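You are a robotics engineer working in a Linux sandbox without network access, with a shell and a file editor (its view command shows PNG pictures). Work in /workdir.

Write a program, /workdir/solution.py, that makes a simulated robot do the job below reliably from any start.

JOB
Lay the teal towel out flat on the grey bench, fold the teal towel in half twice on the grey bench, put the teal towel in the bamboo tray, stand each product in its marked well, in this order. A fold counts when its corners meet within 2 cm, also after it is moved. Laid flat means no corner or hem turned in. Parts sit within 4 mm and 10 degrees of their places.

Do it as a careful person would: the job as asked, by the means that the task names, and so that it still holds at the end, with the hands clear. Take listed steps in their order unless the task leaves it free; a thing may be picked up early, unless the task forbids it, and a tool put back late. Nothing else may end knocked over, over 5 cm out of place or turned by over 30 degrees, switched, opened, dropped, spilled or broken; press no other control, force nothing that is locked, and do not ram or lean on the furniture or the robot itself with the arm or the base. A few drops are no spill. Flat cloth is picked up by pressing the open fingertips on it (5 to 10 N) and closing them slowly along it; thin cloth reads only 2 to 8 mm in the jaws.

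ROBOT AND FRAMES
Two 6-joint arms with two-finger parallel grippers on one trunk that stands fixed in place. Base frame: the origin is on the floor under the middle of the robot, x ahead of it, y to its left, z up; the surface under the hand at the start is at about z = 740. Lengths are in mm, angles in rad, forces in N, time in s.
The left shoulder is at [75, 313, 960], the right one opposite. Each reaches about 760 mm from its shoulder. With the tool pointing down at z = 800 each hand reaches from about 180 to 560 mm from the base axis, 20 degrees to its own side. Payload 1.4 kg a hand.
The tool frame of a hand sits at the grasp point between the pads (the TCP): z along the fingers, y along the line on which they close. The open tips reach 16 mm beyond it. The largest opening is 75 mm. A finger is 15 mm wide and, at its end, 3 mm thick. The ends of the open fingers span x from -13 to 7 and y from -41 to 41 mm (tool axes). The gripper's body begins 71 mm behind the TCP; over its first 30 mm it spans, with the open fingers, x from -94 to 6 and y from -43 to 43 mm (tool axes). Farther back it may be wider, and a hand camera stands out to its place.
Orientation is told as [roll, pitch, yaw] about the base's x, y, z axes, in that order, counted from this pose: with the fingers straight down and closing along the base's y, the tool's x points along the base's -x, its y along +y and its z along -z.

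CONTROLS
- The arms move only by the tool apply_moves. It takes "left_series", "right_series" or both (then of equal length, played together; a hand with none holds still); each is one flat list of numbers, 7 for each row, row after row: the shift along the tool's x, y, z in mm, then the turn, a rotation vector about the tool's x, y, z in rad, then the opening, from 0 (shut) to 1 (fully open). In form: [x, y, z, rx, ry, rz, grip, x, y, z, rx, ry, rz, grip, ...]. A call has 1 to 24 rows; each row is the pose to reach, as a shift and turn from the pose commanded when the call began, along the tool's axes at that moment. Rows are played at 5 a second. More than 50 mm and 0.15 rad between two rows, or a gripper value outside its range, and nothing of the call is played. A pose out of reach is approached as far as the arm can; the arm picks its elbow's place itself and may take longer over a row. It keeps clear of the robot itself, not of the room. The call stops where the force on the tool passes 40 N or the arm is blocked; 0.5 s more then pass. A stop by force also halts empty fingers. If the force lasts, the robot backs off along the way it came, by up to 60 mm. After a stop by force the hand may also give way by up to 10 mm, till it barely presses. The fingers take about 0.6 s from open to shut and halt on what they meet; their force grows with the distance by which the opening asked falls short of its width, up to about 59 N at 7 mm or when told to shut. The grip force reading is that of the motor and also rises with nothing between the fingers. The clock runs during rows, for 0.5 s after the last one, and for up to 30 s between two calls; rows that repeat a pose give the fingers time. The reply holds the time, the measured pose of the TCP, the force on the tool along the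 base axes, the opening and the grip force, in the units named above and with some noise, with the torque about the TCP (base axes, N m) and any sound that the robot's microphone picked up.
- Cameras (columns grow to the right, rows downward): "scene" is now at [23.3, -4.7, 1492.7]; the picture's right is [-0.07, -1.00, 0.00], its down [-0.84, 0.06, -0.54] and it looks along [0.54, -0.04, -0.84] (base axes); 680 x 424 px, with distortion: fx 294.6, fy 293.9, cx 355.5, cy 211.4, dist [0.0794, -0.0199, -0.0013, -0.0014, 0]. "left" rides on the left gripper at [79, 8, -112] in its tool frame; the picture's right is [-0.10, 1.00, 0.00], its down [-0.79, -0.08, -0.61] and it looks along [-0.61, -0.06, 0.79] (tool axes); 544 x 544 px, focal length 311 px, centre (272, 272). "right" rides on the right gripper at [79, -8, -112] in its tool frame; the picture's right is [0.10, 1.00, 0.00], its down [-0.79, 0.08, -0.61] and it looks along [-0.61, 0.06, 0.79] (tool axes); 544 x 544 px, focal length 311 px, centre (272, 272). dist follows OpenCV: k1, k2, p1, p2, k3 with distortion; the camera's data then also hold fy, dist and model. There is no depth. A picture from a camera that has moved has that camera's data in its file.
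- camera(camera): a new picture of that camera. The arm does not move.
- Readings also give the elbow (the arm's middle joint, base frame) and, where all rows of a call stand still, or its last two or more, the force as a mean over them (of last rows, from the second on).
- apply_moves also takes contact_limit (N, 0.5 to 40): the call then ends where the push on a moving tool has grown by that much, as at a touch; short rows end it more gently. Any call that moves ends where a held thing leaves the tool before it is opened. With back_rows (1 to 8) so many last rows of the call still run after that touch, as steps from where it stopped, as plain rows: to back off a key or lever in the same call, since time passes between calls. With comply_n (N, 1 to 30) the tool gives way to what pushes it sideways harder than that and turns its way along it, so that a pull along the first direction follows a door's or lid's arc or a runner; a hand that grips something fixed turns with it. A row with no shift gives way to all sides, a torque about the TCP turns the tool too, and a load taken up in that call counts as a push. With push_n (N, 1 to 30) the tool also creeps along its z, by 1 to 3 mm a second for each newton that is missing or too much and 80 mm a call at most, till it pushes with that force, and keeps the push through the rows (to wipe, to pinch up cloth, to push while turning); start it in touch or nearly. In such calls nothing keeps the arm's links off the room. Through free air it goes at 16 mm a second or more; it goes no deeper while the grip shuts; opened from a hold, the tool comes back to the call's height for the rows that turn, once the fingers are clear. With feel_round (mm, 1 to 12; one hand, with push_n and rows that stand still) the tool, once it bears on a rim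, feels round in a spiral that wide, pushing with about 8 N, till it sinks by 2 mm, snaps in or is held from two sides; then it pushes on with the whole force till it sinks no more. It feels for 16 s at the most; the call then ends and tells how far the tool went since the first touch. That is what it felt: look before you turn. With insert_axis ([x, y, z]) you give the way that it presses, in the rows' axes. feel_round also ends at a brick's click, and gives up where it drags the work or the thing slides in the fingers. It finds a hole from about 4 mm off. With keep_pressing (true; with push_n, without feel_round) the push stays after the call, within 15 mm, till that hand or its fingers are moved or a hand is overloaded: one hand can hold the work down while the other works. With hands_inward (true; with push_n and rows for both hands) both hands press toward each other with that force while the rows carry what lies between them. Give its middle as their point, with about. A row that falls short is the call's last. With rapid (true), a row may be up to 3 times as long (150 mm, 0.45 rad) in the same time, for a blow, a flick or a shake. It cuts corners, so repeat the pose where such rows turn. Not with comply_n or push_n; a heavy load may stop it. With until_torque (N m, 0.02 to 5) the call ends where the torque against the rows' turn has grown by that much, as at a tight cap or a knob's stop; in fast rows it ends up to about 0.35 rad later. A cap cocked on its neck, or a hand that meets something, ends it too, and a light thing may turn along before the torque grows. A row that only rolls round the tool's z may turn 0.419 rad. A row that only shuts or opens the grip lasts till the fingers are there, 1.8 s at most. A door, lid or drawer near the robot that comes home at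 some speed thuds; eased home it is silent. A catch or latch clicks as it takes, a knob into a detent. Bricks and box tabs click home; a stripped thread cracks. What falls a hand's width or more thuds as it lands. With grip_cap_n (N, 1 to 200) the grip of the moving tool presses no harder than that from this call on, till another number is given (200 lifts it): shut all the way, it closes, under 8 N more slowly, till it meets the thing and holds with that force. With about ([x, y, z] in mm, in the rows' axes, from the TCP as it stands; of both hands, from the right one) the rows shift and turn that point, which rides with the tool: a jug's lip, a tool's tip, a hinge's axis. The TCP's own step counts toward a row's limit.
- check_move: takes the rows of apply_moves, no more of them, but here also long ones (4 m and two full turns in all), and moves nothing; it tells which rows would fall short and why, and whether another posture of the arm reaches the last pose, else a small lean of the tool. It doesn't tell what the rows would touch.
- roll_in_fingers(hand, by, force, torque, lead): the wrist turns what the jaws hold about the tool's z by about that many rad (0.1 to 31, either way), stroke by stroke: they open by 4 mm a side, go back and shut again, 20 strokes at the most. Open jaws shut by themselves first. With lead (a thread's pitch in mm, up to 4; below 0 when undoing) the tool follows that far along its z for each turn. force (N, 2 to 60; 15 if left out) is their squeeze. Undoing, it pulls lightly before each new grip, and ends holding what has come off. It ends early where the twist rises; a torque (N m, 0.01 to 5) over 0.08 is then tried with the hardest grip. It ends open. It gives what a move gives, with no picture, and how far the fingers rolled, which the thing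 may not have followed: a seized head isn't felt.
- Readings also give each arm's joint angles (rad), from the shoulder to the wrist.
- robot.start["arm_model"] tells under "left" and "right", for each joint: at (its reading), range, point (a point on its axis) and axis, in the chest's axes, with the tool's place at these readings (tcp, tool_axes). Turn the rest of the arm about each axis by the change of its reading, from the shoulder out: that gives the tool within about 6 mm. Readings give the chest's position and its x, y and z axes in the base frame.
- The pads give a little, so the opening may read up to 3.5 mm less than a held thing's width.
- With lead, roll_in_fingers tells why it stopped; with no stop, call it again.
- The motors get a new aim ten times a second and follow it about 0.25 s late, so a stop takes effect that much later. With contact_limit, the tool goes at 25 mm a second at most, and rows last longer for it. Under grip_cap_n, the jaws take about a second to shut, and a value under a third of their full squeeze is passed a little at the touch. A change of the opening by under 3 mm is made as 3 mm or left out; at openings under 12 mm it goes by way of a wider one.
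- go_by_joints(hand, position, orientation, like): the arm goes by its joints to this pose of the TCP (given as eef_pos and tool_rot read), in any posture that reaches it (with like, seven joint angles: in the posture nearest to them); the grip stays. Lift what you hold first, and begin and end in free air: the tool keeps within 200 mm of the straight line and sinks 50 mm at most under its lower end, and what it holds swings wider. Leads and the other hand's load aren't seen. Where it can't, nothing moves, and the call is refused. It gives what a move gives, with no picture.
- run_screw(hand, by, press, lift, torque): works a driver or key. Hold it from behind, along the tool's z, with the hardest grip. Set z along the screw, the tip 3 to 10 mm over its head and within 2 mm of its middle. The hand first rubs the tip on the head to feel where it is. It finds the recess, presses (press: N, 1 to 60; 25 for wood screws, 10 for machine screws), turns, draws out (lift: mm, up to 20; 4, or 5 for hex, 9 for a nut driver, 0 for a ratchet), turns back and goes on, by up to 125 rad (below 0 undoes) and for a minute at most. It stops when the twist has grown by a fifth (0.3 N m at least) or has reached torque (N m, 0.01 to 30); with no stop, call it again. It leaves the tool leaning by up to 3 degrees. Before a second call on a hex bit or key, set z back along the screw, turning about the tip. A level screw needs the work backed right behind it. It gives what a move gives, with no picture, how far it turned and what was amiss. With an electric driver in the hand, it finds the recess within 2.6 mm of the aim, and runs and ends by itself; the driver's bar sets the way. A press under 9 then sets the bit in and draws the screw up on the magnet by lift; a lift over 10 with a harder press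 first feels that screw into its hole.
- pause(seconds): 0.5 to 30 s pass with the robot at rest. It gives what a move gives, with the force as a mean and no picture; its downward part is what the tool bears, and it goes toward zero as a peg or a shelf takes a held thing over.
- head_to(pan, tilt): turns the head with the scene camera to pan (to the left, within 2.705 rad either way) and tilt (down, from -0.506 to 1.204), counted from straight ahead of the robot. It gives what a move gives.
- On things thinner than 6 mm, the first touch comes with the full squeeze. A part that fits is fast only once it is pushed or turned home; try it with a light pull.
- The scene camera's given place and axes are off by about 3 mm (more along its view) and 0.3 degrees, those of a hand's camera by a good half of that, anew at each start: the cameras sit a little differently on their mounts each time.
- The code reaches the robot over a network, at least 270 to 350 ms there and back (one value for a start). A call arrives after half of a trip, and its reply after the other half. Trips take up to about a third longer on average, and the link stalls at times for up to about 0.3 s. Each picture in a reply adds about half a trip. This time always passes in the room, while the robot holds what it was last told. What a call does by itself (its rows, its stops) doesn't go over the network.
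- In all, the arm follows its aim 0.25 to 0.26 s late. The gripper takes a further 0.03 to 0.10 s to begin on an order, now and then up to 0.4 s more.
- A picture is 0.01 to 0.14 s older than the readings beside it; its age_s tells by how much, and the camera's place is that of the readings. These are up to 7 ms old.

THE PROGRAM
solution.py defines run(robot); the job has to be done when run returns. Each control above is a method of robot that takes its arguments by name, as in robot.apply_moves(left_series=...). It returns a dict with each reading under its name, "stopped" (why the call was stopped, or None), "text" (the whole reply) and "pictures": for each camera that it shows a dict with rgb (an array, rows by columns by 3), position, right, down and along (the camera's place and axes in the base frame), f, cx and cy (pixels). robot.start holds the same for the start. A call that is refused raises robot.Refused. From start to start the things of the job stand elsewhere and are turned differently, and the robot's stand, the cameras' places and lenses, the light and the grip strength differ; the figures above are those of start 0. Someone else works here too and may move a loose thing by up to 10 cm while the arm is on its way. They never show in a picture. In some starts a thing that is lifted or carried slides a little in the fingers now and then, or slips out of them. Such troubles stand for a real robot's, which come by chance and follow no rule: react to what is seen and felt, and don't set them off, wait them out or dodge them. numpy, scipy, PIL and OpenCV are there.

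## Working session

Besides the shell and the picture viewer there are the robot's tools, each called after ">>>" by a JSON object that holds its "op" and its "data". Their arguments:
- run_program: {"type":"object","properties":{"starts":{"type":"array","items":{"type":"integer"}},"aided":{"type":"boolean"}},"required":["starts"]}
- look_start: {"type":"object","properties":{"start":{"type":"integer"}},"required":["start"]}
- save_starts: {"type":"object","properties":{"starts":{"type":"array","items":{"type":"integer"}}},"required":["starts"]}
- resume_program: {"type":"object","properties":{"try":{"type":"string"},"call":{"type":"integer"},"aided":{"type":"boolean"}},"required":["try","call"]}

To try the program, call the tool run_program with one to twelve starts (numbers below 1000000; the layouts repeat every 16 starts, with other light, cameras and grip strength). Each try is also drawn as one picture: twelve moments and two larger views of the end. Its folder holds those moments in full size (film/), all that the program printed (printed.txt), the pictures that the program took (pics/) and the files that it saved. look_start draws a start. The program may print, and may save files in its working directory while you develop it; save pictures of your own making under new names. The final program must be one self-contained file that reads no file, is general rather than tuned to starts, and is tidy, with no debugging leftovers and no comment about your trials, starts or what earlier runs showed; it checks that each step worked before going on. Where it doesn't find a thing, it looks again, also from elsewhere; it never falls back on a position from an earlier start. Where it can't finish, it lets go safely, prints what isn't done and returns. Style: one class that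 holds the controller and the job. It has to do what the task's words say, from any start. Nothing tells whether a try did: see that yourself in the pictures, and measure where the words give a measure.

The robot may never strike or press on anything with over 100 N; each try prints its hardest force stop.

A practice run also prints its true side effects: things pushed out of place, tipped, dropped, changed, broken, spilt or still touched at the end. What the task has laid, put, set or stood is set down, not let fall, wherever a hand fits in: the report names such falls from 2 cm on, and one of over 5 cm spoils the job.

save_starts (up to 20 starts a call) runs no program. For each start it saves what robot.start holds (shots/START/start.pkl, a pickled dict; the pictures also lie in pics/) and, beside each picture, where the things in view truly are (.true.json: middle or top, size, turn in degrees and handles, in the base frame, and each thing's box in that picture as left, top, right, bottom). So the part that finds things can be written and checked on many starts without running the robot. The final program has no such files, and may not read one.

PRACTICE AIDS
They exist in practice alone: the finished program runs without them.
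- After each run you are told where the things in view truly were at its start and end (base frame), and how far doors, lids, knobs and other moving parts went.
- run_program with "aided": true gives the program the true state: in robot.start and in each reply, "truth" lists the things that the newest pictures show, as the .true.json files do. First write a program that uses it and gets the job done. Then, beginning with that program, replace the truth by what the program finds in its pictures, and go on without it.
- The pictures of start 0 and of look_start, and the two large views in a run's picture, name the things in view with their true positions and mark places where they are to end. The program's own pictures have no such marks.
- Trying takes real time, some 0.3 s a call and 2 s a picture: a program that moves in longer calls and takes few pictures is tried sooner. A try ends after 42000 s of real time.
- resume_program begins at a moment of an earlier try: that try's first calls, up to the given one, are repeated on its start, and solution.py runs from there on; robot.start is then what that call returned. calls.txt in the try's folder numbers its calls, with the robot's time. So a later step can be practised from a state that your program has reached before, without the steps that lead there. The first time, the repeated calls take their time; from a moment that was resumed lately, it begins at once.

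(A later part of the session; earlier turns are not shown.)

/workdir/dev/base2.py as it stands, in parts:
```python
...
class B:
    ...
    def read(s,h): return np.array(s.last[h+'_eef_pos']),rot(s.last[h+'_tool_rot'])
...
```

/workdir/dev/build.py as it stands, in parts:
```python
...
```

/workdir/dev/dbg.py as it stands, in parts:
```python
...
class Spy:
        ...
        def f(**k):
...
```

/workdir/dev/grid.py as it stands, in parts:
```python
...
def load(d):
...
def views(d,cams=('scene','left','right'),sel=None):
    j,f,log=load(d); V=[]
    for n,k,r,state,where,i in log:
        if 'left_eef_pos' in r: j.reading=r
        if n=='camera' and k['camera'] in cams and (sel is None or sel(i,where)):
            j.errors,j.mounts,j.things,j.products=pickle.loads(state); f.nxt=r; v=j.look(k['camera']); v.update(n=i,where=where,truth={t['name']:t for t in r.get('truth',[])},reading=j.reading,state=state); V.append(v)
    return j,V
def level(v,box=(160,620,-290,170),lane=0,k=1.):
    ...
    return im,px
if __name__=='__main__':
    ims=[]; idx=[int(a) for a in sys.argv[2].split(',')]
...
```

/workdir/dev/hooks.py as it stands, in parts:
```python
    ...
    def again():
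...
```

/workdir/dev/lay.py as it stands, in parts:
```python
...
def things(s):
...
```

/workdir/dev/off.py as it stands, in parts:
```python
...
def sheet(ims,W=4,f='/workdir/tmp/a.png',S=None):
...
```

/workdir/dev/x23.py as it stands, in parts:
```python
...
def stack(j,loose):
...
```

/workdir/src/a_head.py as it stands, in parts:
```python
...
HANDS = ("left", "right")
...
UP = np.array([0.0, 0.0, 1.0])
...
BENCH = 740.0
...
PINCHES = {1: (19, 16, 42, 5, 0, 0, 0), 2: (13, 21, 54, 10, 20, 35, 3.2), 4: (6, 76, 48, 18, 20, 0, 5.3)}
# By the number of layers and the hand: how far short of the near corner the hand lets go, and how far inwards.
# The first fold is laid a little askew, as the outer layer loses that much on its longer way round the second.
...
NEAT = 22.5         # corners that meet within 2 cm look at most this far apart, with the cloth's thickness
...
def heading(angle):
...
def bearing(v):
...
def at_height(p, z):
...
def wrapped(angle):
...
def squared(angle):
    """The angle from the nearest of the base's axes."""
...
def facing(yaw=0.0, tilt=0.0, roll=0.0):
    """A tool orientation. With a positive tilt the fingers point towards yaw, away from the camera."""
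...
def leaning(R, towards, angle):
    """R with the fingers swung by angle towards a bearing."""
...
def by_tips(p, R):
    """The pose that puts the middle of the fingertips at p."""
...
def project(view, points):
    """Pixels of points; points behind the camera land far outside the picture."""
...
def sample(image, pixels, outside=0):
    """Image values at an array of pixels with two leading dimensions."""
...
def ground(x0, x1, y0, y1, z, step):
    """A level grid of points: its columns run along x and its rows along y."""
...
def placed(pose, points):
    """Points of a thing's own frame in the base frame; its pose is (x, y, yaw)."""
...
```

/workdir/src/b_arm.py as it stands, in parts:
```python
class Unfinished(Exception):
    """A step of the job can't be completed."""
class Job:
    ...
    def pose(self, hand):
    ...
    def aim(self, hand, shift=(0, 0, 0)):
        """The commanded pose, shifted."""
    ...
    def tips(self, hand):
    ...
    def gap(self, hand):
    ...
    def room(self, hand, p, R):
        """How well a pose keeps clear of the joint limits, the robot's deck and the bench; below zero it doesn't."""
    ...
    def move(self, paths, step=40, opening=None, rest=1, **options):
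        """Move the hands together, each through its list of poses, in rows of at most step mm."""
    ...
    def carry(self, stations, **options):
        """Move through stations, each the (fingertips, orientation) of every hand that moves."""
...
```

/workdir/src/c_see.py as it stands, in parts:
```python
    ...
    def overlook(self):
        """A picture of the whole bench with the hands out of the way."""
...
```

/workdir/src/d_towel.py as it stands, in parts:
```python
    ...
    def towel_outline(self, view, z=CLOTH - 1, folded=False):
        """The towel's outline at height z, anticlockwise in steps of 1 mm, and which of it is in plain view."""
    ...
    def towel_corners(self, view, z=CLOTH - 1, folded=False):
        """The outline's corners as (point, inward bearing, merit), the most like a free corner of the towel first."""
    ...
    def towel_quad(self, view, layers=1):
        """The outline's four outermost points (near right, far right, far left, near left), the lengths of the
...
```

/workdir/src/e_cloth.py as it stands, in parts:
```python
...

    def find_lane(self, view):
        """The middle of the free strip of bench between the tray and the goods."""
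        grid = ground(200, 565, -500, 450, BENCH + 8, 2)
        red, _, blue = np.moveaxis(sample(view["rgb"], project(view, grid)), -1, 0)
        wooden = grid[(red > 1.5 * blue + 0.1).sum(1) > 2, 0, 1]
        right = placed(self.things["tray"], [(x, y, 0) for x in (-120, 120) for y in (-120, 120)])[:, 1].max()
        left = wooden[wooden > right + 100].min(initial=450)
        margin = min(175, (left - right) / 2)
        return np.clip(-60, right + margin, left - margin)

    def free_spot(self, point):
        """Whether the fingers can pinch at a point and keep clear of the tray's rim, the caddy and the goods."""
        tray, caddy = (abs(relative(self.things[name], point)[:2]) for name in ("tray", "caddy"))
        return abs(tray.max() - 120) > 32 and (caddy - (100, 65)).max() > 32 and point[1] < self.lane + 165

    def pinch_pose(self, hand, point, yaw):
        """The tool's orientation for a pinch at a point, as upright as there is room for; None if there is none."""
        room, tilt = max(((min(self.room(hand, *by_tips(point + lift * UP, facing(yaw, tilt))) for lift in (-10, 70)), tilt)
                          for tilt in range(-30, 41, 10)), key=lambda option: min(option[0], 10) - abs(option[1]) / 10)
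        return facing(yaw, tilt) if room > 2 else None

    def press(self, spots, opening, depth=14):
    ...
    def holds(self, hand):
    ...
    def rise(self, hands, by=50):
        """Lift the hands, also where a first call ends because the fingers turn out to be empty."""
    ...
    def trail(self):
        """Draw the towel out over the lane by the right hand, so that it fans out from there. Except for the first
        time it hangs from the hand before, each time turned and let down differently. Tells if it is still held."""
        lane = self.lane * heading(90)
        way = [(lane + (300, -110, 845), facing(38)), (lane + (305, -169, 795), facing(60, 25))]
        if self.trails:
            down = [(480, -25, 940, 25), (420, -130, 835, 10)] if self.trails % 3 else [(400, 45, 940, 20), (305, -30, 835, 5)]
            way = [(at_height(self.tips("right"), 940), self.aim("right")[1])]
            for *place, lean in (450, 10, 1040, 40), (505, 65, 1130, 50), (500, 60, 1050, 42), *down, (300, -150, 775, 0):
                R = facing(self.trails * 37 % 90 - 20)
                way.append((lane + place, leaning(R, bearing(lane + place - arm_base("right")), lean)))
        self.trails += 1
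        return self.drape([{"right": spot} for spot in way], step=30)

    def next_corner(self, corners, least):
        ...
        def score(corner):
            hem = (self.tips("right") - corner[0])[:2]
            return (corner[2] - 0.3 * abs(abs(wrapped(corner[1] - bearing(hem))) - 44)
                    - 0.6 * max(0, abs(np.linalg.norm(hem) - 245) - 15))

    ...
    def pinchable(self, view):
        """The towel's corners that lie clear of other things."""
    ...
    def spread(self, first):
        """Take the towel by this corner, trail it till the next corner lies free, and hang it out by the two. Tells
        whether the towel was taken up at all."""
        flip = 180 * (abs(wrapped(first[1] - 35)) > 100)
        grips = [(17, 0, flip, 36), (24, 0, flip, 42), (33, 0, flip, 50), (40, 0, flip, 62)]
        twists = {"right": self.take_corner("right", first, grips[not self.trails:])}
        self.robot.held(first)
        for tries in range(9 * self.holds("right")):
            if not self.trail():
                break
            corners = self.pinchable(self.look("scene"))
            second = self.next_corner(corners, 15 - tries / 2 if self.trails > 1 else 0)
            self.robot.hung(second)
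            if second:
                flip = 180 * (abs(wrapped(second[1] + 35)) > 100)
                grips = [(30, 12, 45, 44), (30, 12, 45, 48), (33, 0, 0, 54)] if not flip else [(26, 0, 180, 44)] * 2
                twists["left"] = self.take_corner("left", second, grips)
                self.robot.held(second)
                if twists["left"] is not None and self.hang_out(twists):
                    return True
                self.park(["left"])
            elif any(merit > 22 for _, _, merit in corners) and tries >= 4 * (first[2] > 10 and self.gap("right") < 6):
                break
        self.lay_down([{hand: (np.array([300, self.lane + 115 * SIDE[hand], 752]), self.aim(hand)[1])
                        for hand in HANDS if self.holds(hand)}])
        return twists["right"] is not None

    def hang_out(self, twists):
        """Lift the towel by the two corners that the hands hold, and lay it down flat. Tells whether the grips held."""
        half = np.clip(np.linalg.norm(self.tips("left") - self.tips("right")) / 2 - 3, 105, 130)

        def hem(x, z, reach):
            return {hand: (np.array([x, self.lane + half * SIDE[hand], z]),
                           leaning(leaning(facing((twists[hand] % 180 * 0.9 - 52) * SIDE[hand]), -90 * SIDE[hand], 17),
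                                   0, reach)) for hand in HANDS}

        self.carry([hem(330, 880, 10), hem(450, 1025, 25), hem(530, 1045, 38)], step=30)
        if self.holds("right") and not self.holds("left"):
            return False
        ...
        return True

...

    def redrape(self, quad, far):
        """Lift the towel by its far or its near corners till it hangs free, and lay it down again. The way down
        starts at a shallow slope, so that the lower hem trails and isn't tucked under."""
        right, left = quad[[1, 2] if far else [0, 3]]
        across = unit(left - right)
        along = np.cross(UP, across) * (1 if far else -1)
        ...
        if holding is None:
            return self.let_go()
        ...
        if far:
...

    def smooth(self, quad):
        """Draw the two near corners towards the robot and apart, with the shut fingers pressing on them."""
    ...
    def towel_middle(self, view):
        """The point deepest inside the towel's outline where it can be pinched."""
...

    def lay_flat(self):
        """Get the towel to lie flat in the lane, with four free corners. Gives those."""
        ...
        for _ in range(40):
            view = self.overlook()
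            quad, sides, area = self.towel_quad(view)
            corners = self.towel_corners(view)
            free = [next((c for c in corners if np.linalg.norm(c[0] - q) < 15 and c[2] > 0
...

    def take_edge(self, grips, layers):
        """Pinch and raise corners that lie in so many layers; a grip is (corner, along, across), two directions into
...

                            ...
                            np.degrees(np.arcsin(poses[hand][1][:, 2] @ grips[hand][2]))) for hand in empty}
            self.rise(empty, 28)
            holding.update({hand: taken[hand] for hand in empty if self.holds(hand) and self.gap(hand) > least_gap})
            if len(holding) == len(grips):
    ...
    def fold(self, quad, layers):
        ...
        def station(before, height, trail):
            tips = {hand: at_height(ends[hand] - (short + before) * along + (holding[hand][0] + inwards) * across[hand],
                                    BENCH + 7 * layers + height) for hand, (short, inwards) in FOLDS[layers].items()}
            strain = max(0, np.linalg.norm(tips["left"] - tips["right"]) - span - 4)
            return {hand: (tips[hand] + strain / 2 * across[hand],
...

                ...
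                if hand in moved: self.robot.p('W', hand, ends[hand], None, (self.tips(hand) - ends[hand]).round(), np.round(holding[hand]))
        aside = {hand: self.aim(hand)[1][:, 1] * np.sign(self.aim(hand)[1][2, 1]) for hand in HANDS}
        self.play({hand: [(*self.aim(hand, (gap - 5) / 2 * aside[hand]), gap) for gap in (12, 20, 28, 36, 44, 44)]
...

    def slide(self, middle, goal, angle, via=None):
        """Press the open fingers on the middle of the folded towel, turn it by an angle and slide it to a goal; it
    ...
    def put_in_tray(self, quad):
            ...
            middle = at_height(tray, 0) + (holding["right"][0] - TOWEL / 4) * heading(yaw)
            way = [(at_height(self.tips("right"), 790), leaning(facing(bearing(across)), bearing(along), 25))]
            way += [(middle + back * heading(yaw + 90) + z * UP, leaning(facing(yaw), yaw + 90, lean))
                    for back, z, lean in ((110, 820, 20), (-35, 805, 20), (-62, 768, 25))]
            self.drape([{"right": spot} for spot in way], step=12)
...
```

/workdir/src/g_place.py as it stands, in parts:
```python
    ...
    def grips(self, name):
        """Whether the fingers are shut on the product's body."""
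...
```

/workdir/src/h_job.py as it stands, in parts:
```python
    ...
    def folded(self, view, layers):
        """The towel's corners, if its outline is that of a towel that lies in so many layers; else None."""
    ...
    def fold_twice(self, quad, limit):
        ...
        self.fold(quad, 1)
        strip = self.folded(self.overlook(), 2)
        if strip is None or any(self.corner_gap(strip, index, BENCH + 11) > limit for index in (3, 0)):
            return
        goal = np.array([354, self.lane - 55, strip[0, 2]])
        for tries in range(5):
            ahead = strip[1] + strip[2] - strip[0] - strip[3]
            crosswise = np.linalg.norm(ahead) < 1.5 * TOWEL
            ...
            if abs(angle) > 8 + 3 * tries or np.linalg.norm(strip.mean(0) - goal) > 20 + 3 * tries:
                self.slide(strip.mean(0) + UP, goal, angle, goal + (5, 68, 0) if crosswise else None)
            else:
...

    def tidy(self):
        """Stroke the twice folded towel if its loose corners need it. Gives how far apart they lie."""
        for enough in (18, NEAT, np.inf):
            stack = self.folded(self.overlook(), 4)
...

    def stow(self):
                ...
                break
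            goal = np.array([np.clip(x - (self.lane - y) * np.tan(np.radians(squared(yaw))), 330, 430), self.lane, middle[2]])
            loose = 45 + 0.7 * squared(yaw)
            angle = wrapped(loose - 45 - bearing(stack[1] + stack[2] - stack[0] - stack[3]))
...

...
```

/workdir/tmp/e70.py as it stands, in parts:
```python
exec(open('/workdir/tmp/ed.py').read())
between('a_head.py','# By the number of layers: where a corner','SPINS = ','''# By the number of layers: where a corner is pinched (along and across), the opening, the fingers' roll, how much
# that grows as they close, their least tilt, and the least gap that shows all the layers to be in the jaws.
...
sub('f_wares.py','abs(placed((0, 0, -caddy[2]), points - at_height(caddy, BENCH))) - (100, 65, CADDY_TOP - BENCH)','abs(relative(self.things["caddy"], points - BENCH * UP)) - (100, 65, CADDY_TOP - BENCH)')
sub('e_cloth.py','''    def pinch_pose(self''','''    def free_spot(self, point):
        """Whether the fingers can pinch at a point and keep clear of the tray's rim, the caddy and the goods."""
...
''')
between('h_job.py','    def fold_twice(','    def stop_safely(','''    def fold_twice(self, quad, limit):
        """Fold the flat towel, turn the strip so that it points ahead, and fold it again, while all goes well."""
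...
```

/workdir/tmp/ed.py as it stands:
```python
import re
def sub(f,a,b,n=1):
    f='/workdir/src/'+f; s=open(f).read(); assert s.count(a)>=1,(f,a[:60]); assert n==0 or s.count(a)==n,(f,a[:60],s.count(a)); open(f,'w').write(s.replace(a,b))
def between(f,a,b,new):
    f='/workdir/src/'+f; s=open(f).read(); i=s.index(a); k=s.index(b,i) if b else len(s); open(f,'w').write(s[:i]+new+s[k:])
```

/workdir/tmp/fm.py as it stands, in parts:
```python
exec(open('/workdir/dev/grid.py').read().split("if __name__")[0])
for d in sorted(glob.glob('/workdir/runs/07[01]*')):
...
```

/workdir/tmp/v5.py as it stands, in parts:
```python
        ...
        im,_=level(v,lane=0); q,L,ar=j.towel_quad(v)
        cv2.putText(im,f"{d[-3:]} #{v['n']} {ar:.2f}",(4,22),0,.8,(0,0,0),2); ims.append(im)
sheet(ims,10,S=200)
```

```bash
cd /workdir && cat dev/off.py | head -40; cat > tmp/v6.py <<'E'
exec(open('/workdir/dev/grid.py').read().split("if __name__")[0])
ims=[]
for d in sorted(glob.glob('/workdir/runs/070*'))[:8]:
    j,V=views(d,('scene',),lambda i,w:w[1:2]==['spread'])
    for v in V[3::5][:3]:
        j.__dict__.update(zip(('errors','mounts','things','products'),pickle.loads(v['state'])));j.reading=v['reading']
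        t=j.tips('right'); im,px=level(v,box=(180,720,-220,320),lane=t[1]+110)
        cv2.circle(im,px(t),6,(255,0,0),2); cv2.putText(im,f"{d[-3:]} #{v['n']}",(4,22),0,.8,(0,0,0),2); ims.append(im)
sheet(ims,6,S=250)
E
python3 tmp/v6.py
```

```text
"offline access to logged pictures"
import pickle,sys,glob,time,os
import numpy as np
np.set_printoptions(suppress=True,linewidth=200,precision=2)
exec(''.join(open(f).read() for f in sorted(glob.glob('/workdir/src/*.py'))))
class Fake:
    def __init__(s,st): s.start=st
    def camera(s,camera): return s.nxt
def views_of(run,job=None):
    st,log=pickle.load(open(f'/workdir/runs/{run}/log.pkl','rb')); f=Fake(st); j=job or Job(f if 'left_eef_pos' in st else Fake(next(q[2] for q in log if 'left_eef_pos' in q[2]))); j.robot=f; V=[]; T={}
    for i,(n,k,r,*_) in enumerate(log):
        if 'left_eef_pos' in r: j.reading=r
        if n=='camera':
            f.nxt=r; v=j.look(k['camera']); v['n']=i+1; v['truth']={t['name']:t for t in r.get('truth',[])}; V.append(v); T.update(v['truth'])
    return j,V,T
def show(v,k=1):
    im=(v['rgb'][...,::-1]*190).clip(0,255).astype('u1')
    return cv2.resize(im,None,fx=k,fy=k,interpolation=cv2.INTER_CUBIC) if k!=1 else im.copy()
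def sheet(ims,W=4,f='/workdir/tmp/a.png',S=None):
    if S: ims=[cv2.resize(i,(S,S*i.shape[0]//i.shape[1]),interpolation=cv2.INTER_AREA) for i in ims]
    h=max(i.shape[0] for i in ims); w=max(i.shape[1] for i in ims)
    ims=[cv2.copyMakeBorder(i,0,h-i.shape[0],0,w-i.shape[1],0) for i in ims]
    while len(ims)%W: ims.append(ims[0]*0)
    cv2.imwrite(f,np.vstack([np.hstack(ims[i:i+W]) for i in range(0,len(ims),W)]))
```

View /workdir/tmp/a.png

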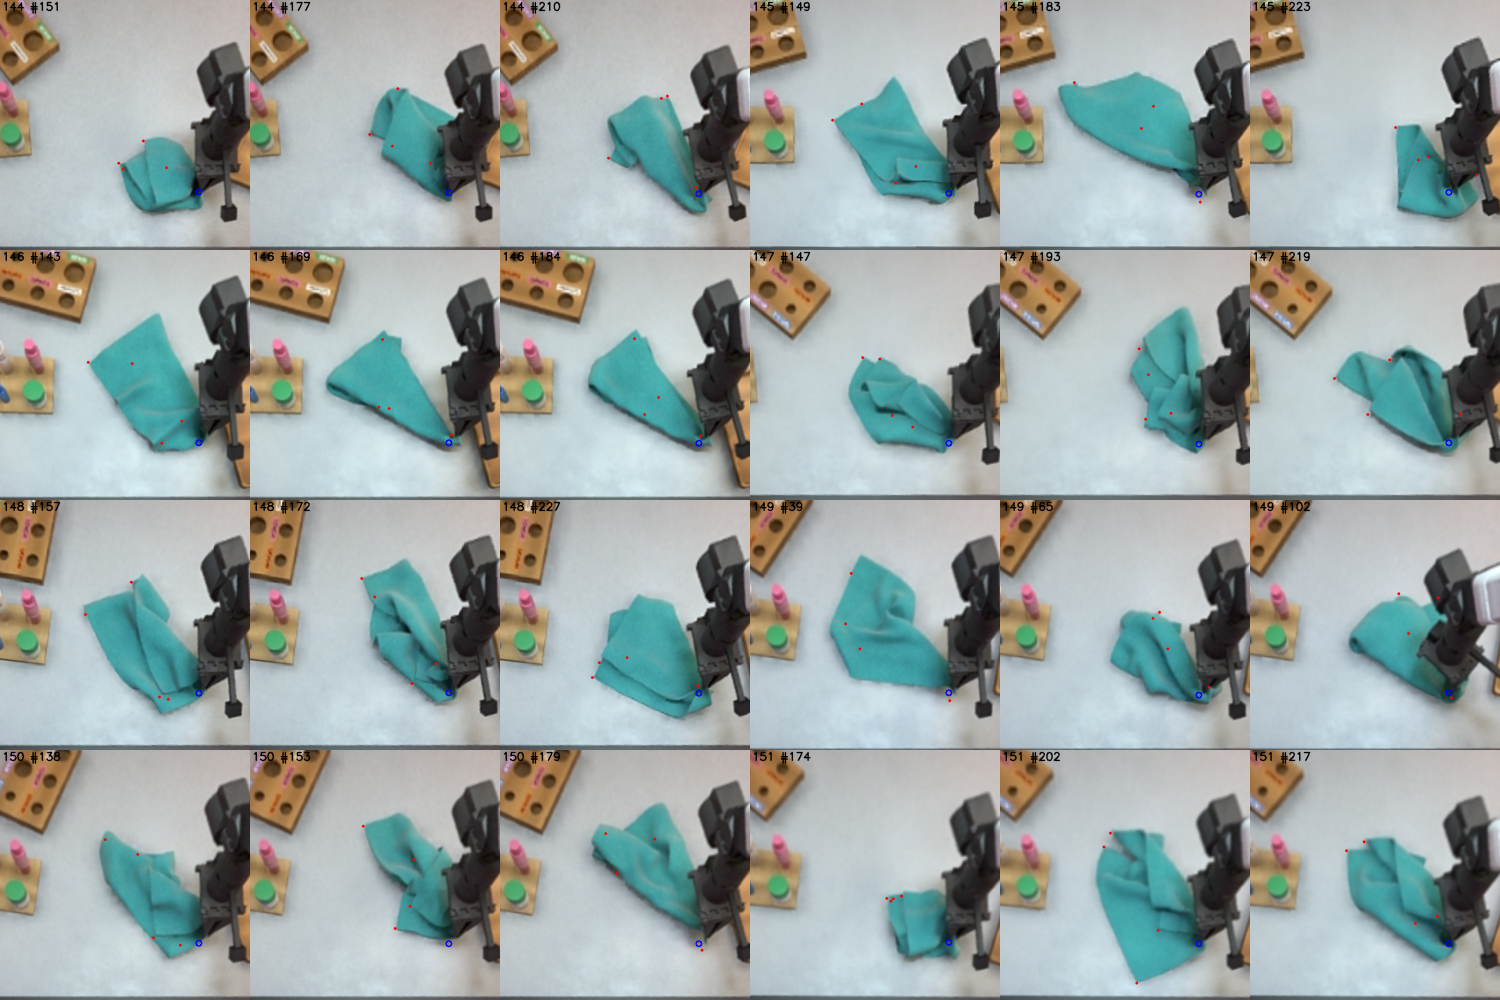

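```bash
cd /workdir && cat > tmp/hc.py <<'E'
exec(open('/workdir/dev/grid.py').read().split("if __name__")[0])
D=[]
for d in sorted(glob.glob('/workdir/runs/06[6-9]*')+glob.glob('/workdir/runs/07[01]*')):
    try: j,V=views(d,('scene',),lambda i,w:w[1:2]==['spread'])
    except Exception as e: print(d,e); continue
    for v in V[1:]:
        j.__dict__.update(zip(('errors','mounts','things','products'),pickle.loads(v['state'])));j.reading=v['reading']
        t=v['truth'].get('teal towel')
        if not t: continue
        T=np.array(t['own_corners']); tip=j.tips('right'); dd=np.linalg.norm(T-tip,axis=1)
        o,pl=j.towel_outline(v)
        if o is None: continue
        D.append(dict(run=d[-12:],n=v['n'],T=T,tip=tip,k=dd.argmin(),nn=(dd<60).sum(),C=j.towel_corners(v),o=o,pl=pl))
pickle.dump(D,open('/workdir/tmp/hc.pkl','wb')); print(len(D))
E
python3 tmp/hc.py; cat > tmp/hd.py <<'E'
exec(open('/workdir/dev/off.py').read())
D=[x for x in pickle.load(open('/workdir/tmp/hc.pkl','rb')) if x['nn']==1]
print(len(D))
rows=[];on=0;anyc=0
for i,x in enumerate(D):
    adj=x['T'][[(x['k']+1)%4,(x['k']-1)%4]]; dia=x['T'][(x['k']+2)%4]
    on+=min(np.linalg.norm(x['o'][:,:2]-a[:2],axis=1).min() for a in adj)<15
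    hit=0
    for c in x['C']:
        hem=(x['tip']-c[0])[:2]; r=np.linalg.norm(hem)
        if r<150: continue
        e=np.linalg.norm(adj[:,:2]-c[0][:2],axis=1).min(); hit|=e<22
        rows.append((i,r,wrapped(c[1]-bearing(hem)),c[2],e<22,np.linalg.norm(dia[:2]-c[0][:2])<22,bearing(-hem)))
    anyc+=hit
R=np.array(rows,float); print(on,anyc,len(R),R[:,4].sum(),R[:,5].sum())
def tab(col,bins,f=lambda x:x):
    for a,b in zip(bins,bins[1:]):
        m=(f(R[:,col])>=a)&(f(R[:,col])<b); print('  ',a,b,m.sum(),int(R[m,4].sum()),int(R[m,5].sum()))
print('r');tab(1,[150,180,200,220,240,260,280,300,320,400]);print('ang');tab(2,[0,10,20,30,40,50,60,180],abs);print('merit');tab(3,[-99,-20,-10,0,5,10,15,20,40]);print('bear');tab(6,[-30,10,25,40,55,70,120])
E
python3 tmp/hd.py
```

```text
354
215
170 119 583 131.0 76.0
r
   150 180 24 5 5
   180 200 31 9 5
   200 220 53 23 3
   220 240 79 37 1
   240 260 90 26 12
   260 280 76 21 8
   280 300 98 6 10
   300 320 65 4 10
   320 400 66 0 21
ang
   0 10 75 4 7
   10 20 80 11 12
   20 30 91 31 8
   30 40 79 37 8
   40 50 86 25 5
   50 60 62 13 7
   60 180 110 10 29
merit
   -99 -20 18 3 6
   -20 -10 35 5 10
   -10 0 116 20 12
   0 5 114 19 6
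   5 10 106 17 6
   10 15 86 25 18
   15 20 51 11 10
   20 40 56 31 8
bear
   -30 10 4 2 0
   10 25 83 22 9
   25 40 156 27 22
   40 55 104 16 14
   55 70 134 25 20
   70 120 101 39 11
```

```bash
cd /workdir && cat >> tmp/hd.py <<'E'
from itertools import product
G=[R[R[:,0]==i] for i in range(len(D))]
def ev(a0,b,r0,e,d):
    out=[]
    for g in G:
        if len(g):
            s=g[:,3]-b*abs(abs(g[:,2])-a0)-d*np.maximum(0,abs(g[:,1]-r0)-e); k=s.argmax(); out.append((s[k],g[k,4],g[k,5]))
    return np.array(out)
res=[]
for p in product((32,36,40,44),(.3,.6,1),(225,235,245),(10,25),(.3,.6,1)):
    o=ev(*p); o=o[np.argsort(-o[:,0])]; res.append((o[:110,1].sum()+o[:60,1].sum(),p))
res.sort(reverse=True); print(res[:5])
for p in (res[0][1],(44,.3,245,15,.6)):
    o=ev(*p); print(p,[(t,int((o[:,0]>t).sum()),int(o[o[:,0]>t,1].sum())) for t in (15,10,5,0,-5,-10,-20,-99)])
E
python3 tmp/hd.py | tail -3; cat runs/070_start14[4-9]/report.txt 2>/dev/null | head -20; ls runs/070_start144
```

```text
[(np.float64(112.0), (36, 1, 225, 10, 0.3)), (np.float64(112.0), (32, 1, 225, 10, 0.6)), (np.float64(110.0), (40, 1, 235, 25, 0.6)), (np.float64(110.0), (40, 1, 225, 25, 0.3)), (np.float64(110.0), (40, 1, 225, 10, 0.3))]
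(36, 1, 225, 10, 0.3) [(15, 13, 12), (10, 24, 22), (5, 41, 32), (0, 62, 47), (-5, 84, 55), (-10, 114, 68), (-20, 165, 82), (-99, 215, 86)]
(44, 0.3, 245, 15, 0.6) [(15, 21, 17), (10, 39, 27), (5, 76, 48), (0, 106, 58), (-5, 135, 68), (-10, 167, 72), (-20, 194, 77), (-99, 215, 77)]
calls.txt
film
film.png
log.pkl
out.txt
pics
printed.txt
solution.py
states.pkl
```

```bash
cd /workdir && python3 tmp/fm.py | awk '$3>0.95' | cut -c1-150; cat > tmp/he.py <<'E'
exec(open('/workdir/dev/grid.py').read().split("if __name__")[0])
for d in sorted(glob.glob('/workdir/runs/069*')+glob.glob('/workdir/runs/07[01]*')):
    j,V=views(d,('scene',),lambda i,w:w[1:2]==['spread'] and i<40)
    v=V[0]; j.__dict__.update(zip(('errors','mounts','things','products'),pickle.loads(v['state'])));j.reading=v['reading']; tip=j.tips('right')
    o=[]
    for c in j.towel_corners(v):
        hem=(tip-c[0])[:2]; r=np.linalg.norm(hem); a=abs(wrapped(c[1]-bearing(hem)))
        o.append((round(c[2]-.3*abs(a-44)-.6*max(0,abs(r-245)-15)),round(c[2]-.8*abs(a-39)-.4*max(0,abs(r-235)-15)),int(a),int(r)))
    print(d[-3:],sorted(o)[::-1][:2],end=' ')
E
python3 tmp/he.py
```

```text
144 41 0.968 0.99 [305 305 307 302] merit [25, 31, 26, 23] in [2, -1, -4, 0] z [7 3 3 6] 747.0
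145 43 0.967 0.97 [305 307 304 300] merit [18, 16, 20, 22] in [2, 0, -2, 0] z [10  3  3  4] 753.0
146 43 0.978 0.97 [305 309 313 301] merit [13, 21, 23, 31] in [5, 0, -3, 1] z [13  3  3  4] 753.0
147 41 0.969 0.98 [304 306 309 301] merit [24, 14, 16, 15] in [1, 0, -1, 0] z [10  3  3  4] 750.0
148 60 0.973 0.99 [302 299 302 313] merit [20, 30, 13, 32] in [0, 2, -1, -1] z [8 3 3 3] 753.0
148 253 0.965 1.0 [273 310 312 311] merit [23, 32, 31, 19] in [-16, 2, -1, -1] z [5 6 3 4] 750.0
149 243 0.991 1.0 [309 305 313 310] merit [31, 31, 30, 32] in [2, -4, -4, 3] z [3 3 3 3] 750.0
150 41 0.972 0.99 [305 308 310 300] merit [16, 31, 24, 16] in [4, 0, -1, 0] z [11  3  3  6] 751.0
151 41 0.977 0.99 [305 304 306 304] merit [24, 25, 26, 16] in [0, -1, 0, 0] z [7 3 6 4] 757.0
152 61 0.988 1.0 [305 303 307 311] merit [21, 26, 13, 15] in [0, -1, -1, 2] z [10  3  4  7] 750.0
153 41 0.979 0.99 [307 304 311 304] merit [31, 16, 15, 29] in [0, -1, 0, 0] z [8 3 3 4] 749.0
154 54 0.969 0.99 [298 308 267 304] merit [16, 22, 17, 4] in [1, -3, -1, 36] z [16  3  3  3] 756.0
154 61 0.980 1.0 [306 308 271 307] merit [16, 29, 32, 13] in [2, -1, -2, 37] z [12  3  3  3] 753.0
154 68 0.984 1.0 [306 308 272 312] merit [21, 27, 28, 13] in [1, -1, -2, 38] z [9 3 3 3] 753.0
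154 88 0.970 0.99 [306 307 271 309] merit [32, 28, 32, 19] in [1, -3, -2, 36] z [3 3 3 3] 758.0
154 95 0.977 1.0 [306 308 270 312] merit [29, 23, 30, 20] in [1, -2, -2, 36] z [3 3 3 3] 758.0
154 115 0.969 0.98 [305 302 294 290] merit [31, 24, 18, -2] in [2, -2, -3, 19] z [3 3 3 3] 754.0
154 122 0.999 1.0 [309 305 310 294] merit [28, 18, 23, 3] in [2, -2, -3, 21] z [3 3 3 3] 750.0
155 41 0.975 0.96 [310 304 309 298] merit [12, 32, 14, 14] in [2, 1, 2, 1] z [6 3 3 4] 756.0
155 211 0.984 0.97 [304 302 305 311] merit [9, 28, 4, 32] in [2, 2, 8, 0] z [11  5  7  6] 759.0
155 218 1.020 1.0 [310 308 315 314] merit [15, 28, 14, 30] in [2, 2, 4, 0] z [10  5  3  6] 757.0
160 42 0.981 0.99 [307 310 309 298] merit [27, 17, 27, 31] in [-1, 0, 1, -1] z [7 3 3 4] 750.0
162 42 0.986 1.0 [306 304 311 303] merit [18, 30, 32, 20] in [0, 0, 1, -1] z [9 3 3 4] 749.0
163 42 0.970 0.97 [306 305 308 303] merit [20, 22, 29, 24] in [0, -2, 2, 3] z [7 3 3 4] 751.0
164 54 0.988 0.99 [304 303 306 310] merit [25, 26, 29, 16] in [-2, 2, 0, -2] z [6 3 3 8] 752.0
166 54 1.004 1.0 [313 304 308 313] merit [32, 14, 19, 22] in [4, 2, -3, -1] z [6 5 3 4] 750.0
167 44 0.976 0.99 [305 308 311 301] merit [18, 28, 17, 29] in [2, 2, -1, -1] z [7 3 4 4] 753.0
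168 120 0.977 0.99 [305 300 299 310] merit [32, 15, 15, 21] in [-1, -4, 0, 2] z [3 3 6 5] 753.0
170 42 0.968 0.98 [305 305 310 296] merit [16, 25, 24, 22] in [3, -2, -4, 2] z [6 3 3 4] 752.0
171 70 0.988 1.0 [303 309 308 308] merit [11, 30, 26, 18] in [5, -3, 0, 3] z [7 3 4 6] 762.0
172 42 0.953 0.96 [288 305 308 305] merit [27, 25, 18, 21] in [1, -2, -2, 0] z [6 3 3 5] 761.0
172 49 0.969 0.98 [293 305 309 310] merit [23, 29, 19, 26] in [1, -1, -2, 0] z [7 3 3 5] 759.0
173 35 0.954 0.96 [300 312 301 286] merit [16, 22, 15, 22] in [2, -5, 0, 9] z [14  3  3  3] 762.0
173 42 0.981 0.97 [311 310 310 295] merit [22, 26, 16, 32] in [6, -5, -1, 9] z [9 3 3 4] 762.0
128 [(15, 12, 44, 281), (-19, -37, 65, 256)] 129 [(5, -1, 47, 277), (-17, -22, 56, 307)] 130 [(20, 13, 47, 273), (-9, -18, 59, 297)] 131 [(19, 10, 48, 270), (-1, -11, 48, 260)] 132 [(11, 5, 45, 271), (-15, -31, 65, 253)] 133 [(11, 3, 48, 273), (-25, -23, 51, 325)] 134 [(10, 3, 49, 274), (-21, -22, 55, 320)] 136 [(6, 0, 46, 276), (-14, -28, 62, 254)] 137 [(15, 8, 45, 273), (-9, -23, 61, 254)] 139 [(15, 10, 45, 275), (-3, -16, 57, 254)] 140 [(15, 8, 48, 274), (-8, -18, 60, 291)] 142 [(19, 12, 46, 271), (-9, -20, 58, 248)] 144 [(12, 8, 45, 284), (-16, -18, 55, 317)] 145 [(8, 0, 48, 270), (-10, -14, 55, 309)] 146 [(15, 7, 48, 268), (-14, -20, 57, 304)] 147 [(18, 10, 48, 269), (-11, -21, 48, 260)] 148 [(11, 4, 48, 272), (-24, -24, 54, 324)] 149 [(17, 11, 45, 275), (-23, -24, 53, 320)] 150 [(18, 11, 47, 272), (-22, -23, 54, 322)] 151 [(14, 9, 45, 278), (-21, -20, 52, 324)] 152 [(10, 8, 43, 285), (-20, -24, 57, 313)] 153 [(9, 1, 49, 273), (-28, -27, 54, 329)] 154 [(15, 10, 45, 281), (-17, -20, 56, 317)] 155 [(17, 10, 48, 276), (-31, -27, 50, 339)] 160 [(6, -1, 48, 276), (-22, -23, 54, 325)] 161 [(9, 1, 47, 272), (-17, -23,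 57, 307)] 162 [(21, 12, 47, 264), (-14, -20, 57, 304)] 163 [(21, 15, 46, 275), (3, -11, 57, 262)] 164 [(19, 13, 45, 272), (-2, -12, 55, 250)] 166 [(11, 4, 47, 269), (-27, -30, 57, 319)] 167 [(17, 10, 47, 276), (-25, -26, 55, 323)] 168 [(8, 3, 45, 277), (-27, -27, 54, 325)] 170 [(14, 7, 45, 268), (-2, -13, 57, 244)] 171 [(21, 15, 45, 274), (-26, -23, 51, 333)] 172 [(15, 8, 45, 269), (-6, -17, 61, 292)] 173 [(10, 3, 48, 275), (-9, -17, 57, 295)] 
```

```bash
cd /workdir && cp -r src src_bak_76 && cat > tmp/e1.py <<'E'
exec(open('/workdir/tmp/ed.py').read())
sub('a_head.py','from itertools import product','from itertools import permutations, product')
between('a_head.py','# By the number of layers and the hand: how far short','NEAT =','''# By the number of layers and the hand: how far short of the near corner the hand lets go, how far inwards, and how
# far the arm is to yield as it presses the flap down. The first fold is laid a little askew, as the outer layer
# loses that much on its longer way round the second.
FOLDS = {1: {"right": (26, -10, -5), "left": (34, 7, -5)}, 2: {"right": (27, -1, 4), "left": (27, -14, 8)}}
''')
between('e_cloth.py','    def find_lane','    def free_spot','''    def wooden(self, view):
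        """Points on the wooden things near the robot: the tray, and the board that the goods stand on."""
        grid = ground(200, 565, -500, 450, BENCH + 8, 2)
        red, _, blue = np.moveaxis(sample(view["rgb"], project(view, grid)), -1, 0)
        return grid[cv2.morphologyEx((red > 1.5 * blue + 0.1).astype("u1"), cv2.MORPH_OPEN, np.ones((3, 3))) > 0]

    def find_lane(self, view):
        """The middle of the free strip of bench between the tray and the goods."""
        right = placed(self.things["tray"], [(x, y, 0) for x in (-120, 120) for y in (-120, 120)])[:, 1].max()
        left = min((y for _, y, _ in self.wooden(view) if y > right + 100), default=450)
        margin = min(175, (left - right) / 2)
        return np.clip(-60, right + margin, left - margin)

''')
sub('e_cloth.py','''        room, tilt = max(((min(self.room(hand, *by_tips(point + lift * UP, facing(yaw, tilt))) for lift in (-10, 70)), tilt)
                          for tilt in range(-30, 41, 10)), key=lambda option: min(option[0], 10) - abs(option[1]) / 10)
        return facing(yaw, tilt) if room > 2 else None
''','''        def room(tilt):
            return min(self.room(hand, *by_tips(point + lift * UP, facing(yaw, tilt))) for lift in (-10, 70))

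        best = max(range(-30, 41, 10), key=lambda tilt: min(room(tilt), 10) - abs(tilt) / 10)
        return facing(yaw, best) if room(best) > 2 else None
''')
between('e_cloth.py','            down = [(480','            way = [(at_height(self.tips("right"), 940)','''            down = [(480, -25, 940, 25), (420, -130, 835, 10)]
            if self.trails % 3 == 0:
                down = [(400, 45, 940, 20), (305, -30, 835, 5)]
''')
sub('e_cloth.py','''            for *place, lean in (450, 10, 1040, 40), (505, 65, 1130, 50), (500, 60, 1050, 42), *down, (300, -150, 775, 0):
                R = facing(self.trails * 37 % 90 - 20)
''','''            R = facing(self.trails * 53 % 130 - 35)
            for *place, lean in [(450, 10, 1040, 40), (505, 65, 1130, 50), (500, 60, 1050, 42), *down,
                                 (300, -150, 775, 0)]:
''')
sub('e_cloth.py','''            return (corner[2] - 0.3 * abs(abs(wrapped(corner[1] - bearing(hem))) - 44)
                    - 0.6 * max(0, abs(np.linalg.norm(hem) - 245) - 15))''','''            return (corner[2] - 0.8 * abs(abs(wrapped(corner[1] - bearing(hem))) - 39)
                    - 0.4 * max(0, abs(np.linalg.norm(hem) - 235) - 15))''')
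sub('e_cloth.py','range(9 * self.holds("right"))','range(6 * self.holds("right"))')
sub('e_cloth.py','15 - tries / 2 if self.trails > 1 else 0','-6 - 3 * tries')
sub('e_cloth.py','''            elif any(merit > 22 for _, _, merit in corners) and tries >= 4 * (first[2] > 10 and self.gap("right") < 6):
                break
''','''            elif any(merit > 22 for _, _, merit in corners) and (tries > 2 or first[2] < 10 or self.gap("right") > 6):
                break
''')
sub('e_cloth.py','105, 130)','105, 145)')
sub('e_cloth.py','''    def redrape(self, quad, far):
        """Lift the towel by its far or its near corners till it hangs free, and lay it down again. The way down
        starts at a shallow slope, so that the lower hem trails and isn't tucked under."""
        right, left = quad[[1, 2] if far else [0, 3]]
''','''    def free_hem(self, corners, far):
        """The right and the left end of a hem that lies free across the lane, on the far or the near side, or None."""
        for right, left in permutations([corner for corner in corners if corner[2] > 0], 2):
            hem = left[0] - right[0]
            offs = wrapped((np.array([right[1], left[1]]) - bearing(hem)) * (1 if far else -1) - (45, 135))
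            if 265 < np.linalg.norm(hem) < 335 and abs(bearing(hem) - 90) < 40 and abs(offs).max() < 25:
                return right[0], left[0]
        return None

    def redrape(self, right, left, far):
        """Lift the towel by its far or its near corners till it hangs free, and lay it down again. The way down
        starts at a shallow slope, so that the lower hem trails and isn't tucked under."""
''')
between('e_cloth.py','    def lay_flat','    def take_edge','''    def lies_flat(self, view):
        """Whether the towel lies open in the lane, with whole sides and four sharp corners."""
        quad, sides, area = self.towel_quad(view)
        corners = self.towel_corners(view)
        sharp = all(any(np.linalg.norm(point - end) < 15 and merit > 8 for point, _, merit in corners) for end in quad)
        in_lane = (abs(quad[[0, 3], :2] - [(220, self.lane - 157), (220, self.lane + 157)]) < 35).all()
        return area > 0.955 and sides.min() > 296 and sharp and in_lane

    def lay_flat(self):
        """Get the towel to lie flat in the lane. Gives its corners."""
        smoothed = lifts = misses = 0
        for _ in range(50):
            view = self.overlook()
            quad, sides, area = self.towel_quad(view)
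            self.robot.p('FLAT', round(area, 3), sides.round(), quad[[0, 3], :2].round().tolist())
            if self.lies_flat(view):
                return quad
            if area > 0.72 and smoothed < 1 + (area > 0.85):
                smoothed += 1
                self.smooth(quad)
                continue
            smoothed = 0
            corners = self.pinchable(view)
            hems = [(*ends, far) for far in (True, False) if (ends := self.free_hem(corners, far))]
            if hems and area > 0.5 and lifts < 3:
                self.redrape(*hems[lifts % len(hems)])
                lifts += 1
            else:
                corners.sort(key=lambda corner: abs(wrapped(corner[1] - 10)) / (12 + 9 * self.trails) - corner[2])
                corners = corners[:3] + [(self.towel_middle(view), 30, 0)]
                misses = 0 if self.spread(corners[misses % len(corners)]) else misses + 1
                lifts = 0
        raise Unfinished("the towel won't lie flat")

    def peel(self, along, across):
        """Raise the crease of a stack. The right hand leans back as it goes, so that the layers don't slide."""
        tips, R = self.tips("right"), facing(bearing(across))
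        self.carry([{"right": (tips + ahead * along + lift * UP, leaning(R, bearing(along), lean))}
                    for ahead, lift, lean in ((3, 8, 25), (8, 22, -12))], step=12)

''')
sub('e_cloth.py','''            self.rise(empty, 28)
            holding''','''            if layers == 4:
                self.peel(*grips["right"][1:])
            else:
                self.rise(empty, 28)
            holding''')
sub('e_cloth.py','''            tips = {hand: at_height(ends[hand] - (short + before) * along + (holding[hand][0] + inwards) * across[hand],
                                    BENCH + 7 * layers + height) for hand, (short, inwards) in FOLDS[layers].items()}
''','''            tips = {hand: at_height(ends[hand] - (short + before) * along + (holding[hand][0] + inwards) * across[hand],
                                    BENCH + 7 * layers + height) for hand, (short, inwards, _) in FOLDS[layers].items()}
''')
sub('e_cloth.py','''        aside = {hand: self.aim''','''        lack = {hand: FOLDS[layers][hand][2] - (self.pose(hand)[0] - self.aim(hand)[0])[2] for hand in HANDS}
        if max(lack.values()) > 2:
            self.move({hand: [self.aim(hand, -np.clip(1.2 * lack[hand], 0, 10) * UP)] for hand in HANDS}, step=4)
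        aside = {hand: self.aim''')
sub('e_cloth.py','''bearing(along), 25))]
            way += [(middle + back * heading(yaw + 90) + z * UP, leaning(facing(yaw), yaw + 90, lean))
                    for back, z, lean in ((110, 820, 20), (-35, 805, 20), (-62, 768, 25))]''','''bearing(along), -12))]
            way += [(middle + back * heading(yaw + 90) + z * UP, leaning(facing(yaw), yaw + 90, lean))
                    for back, z, lean in ((110, 820, -12), (-35, 805, -12), (-55, 775, -12), (-51, 767, 20))]''')
sub('h_job.py','''        strip = self.folded(self.overlook(), 2)
        if strip is None or any''','''        view = self.overlook()
        strip, wooden = self.folded(view, 2), self.wooden(view)
        if strip is None or any''')
sub('h_job.py','''        for tries in range(5):
''','''        pivot = max((goal + (5, y, 0) for y in range(68, 35, -4)),  # where the strip has room to turn
                    key=lambda point: np.linalg.norm(wooden - point, axis=1).min(initial=188))
        for tries in range(5):
''')
sub('h_job.py','goal + (5, 68, 0) if crosswise','pivot if crosswise')
sub('h_job.py','(18, NEAT, np.inf)','(20, NEAT, np.inf)')
sub('h_job.py','''            goal = np.array([np.clip(x - (self.lane - y) * np.tan(np.radians(squared(yaw))), 330, 430), self.lane, middle[2]])
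''','''            beside = x - (self.lane - y) * np.tan(np.radians(squared(yaw)))
            goal = np.array([np.clip(beside, 330, 430), self.lane, middle[2]])
''')
E
python3 tmp/e1.py && cat > tmp/ln.py <<'E'
exec(open('/workdir/dev/grid.py').read().split("if __name__")[0])
for d in sorted(glob.glob('/workdir/runs/07[01]*')):
    j,V=views(d,('scene',),lambda i,w:w[2:3]==['fold_twice'] or w[2:3]==['survey'] and i<20)
    j.things=pickle.loads(V[-1]['state'])[2]
    lane=j.find_lane(V[1]); W=j.wooden(V[2]) if len(V)>2 else j.wooden(V[1]); goal=np.array([354,lane-55,748])
    f=lambda p:np.linalg.norm(W-p,axis=1).min(initial=188)
    p=max((goal+(5,y,0) for y in range(68,35,-4)),key=f); print(d[-3:],int(lane),int(p[1]-lane),int(f(p)),int(f(goal+(5,68,0))),end='; ')
E
python3 tmp/ln.py
```

```text
144 -60 13 188 188; 145 -44 13 188 188; 146 -36 -3 182 166; 147 -106 13 188 188; 148 -60 13 188 188; 149 -60 13 188 188; 150 -58 13 188 188; 151 -60 13 188 188; 152 -60 13 188 188; 153 -119 13 188 188; 154 -60 13 188 188; 155 -71 13 173 173; 160 -60 13 188 188; 161 -41 13 188 188; 162 -34 1 187 180; 163 -103 13 188 188; 164 -60 13 188 188; 166 -60 13 188 188; 167 -61 5 188 182; 168 -60 13 188 188; 170 -60 13 188 188; 171 -73 13 177 177; 172 -79 5 188 180; 173 68 9 188 187; 
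```

```bash
cd /workdir && python3 dev/build.py x22 && awk 'length>120{print FILENAME": "FNR": "length}' src/*.py
```

```text
src/c_see.py: 90: 122
src/e_cloth.py: 354: 140
src/f_wares.py: 41: 121
src/f_wares.py: 53: 123
```

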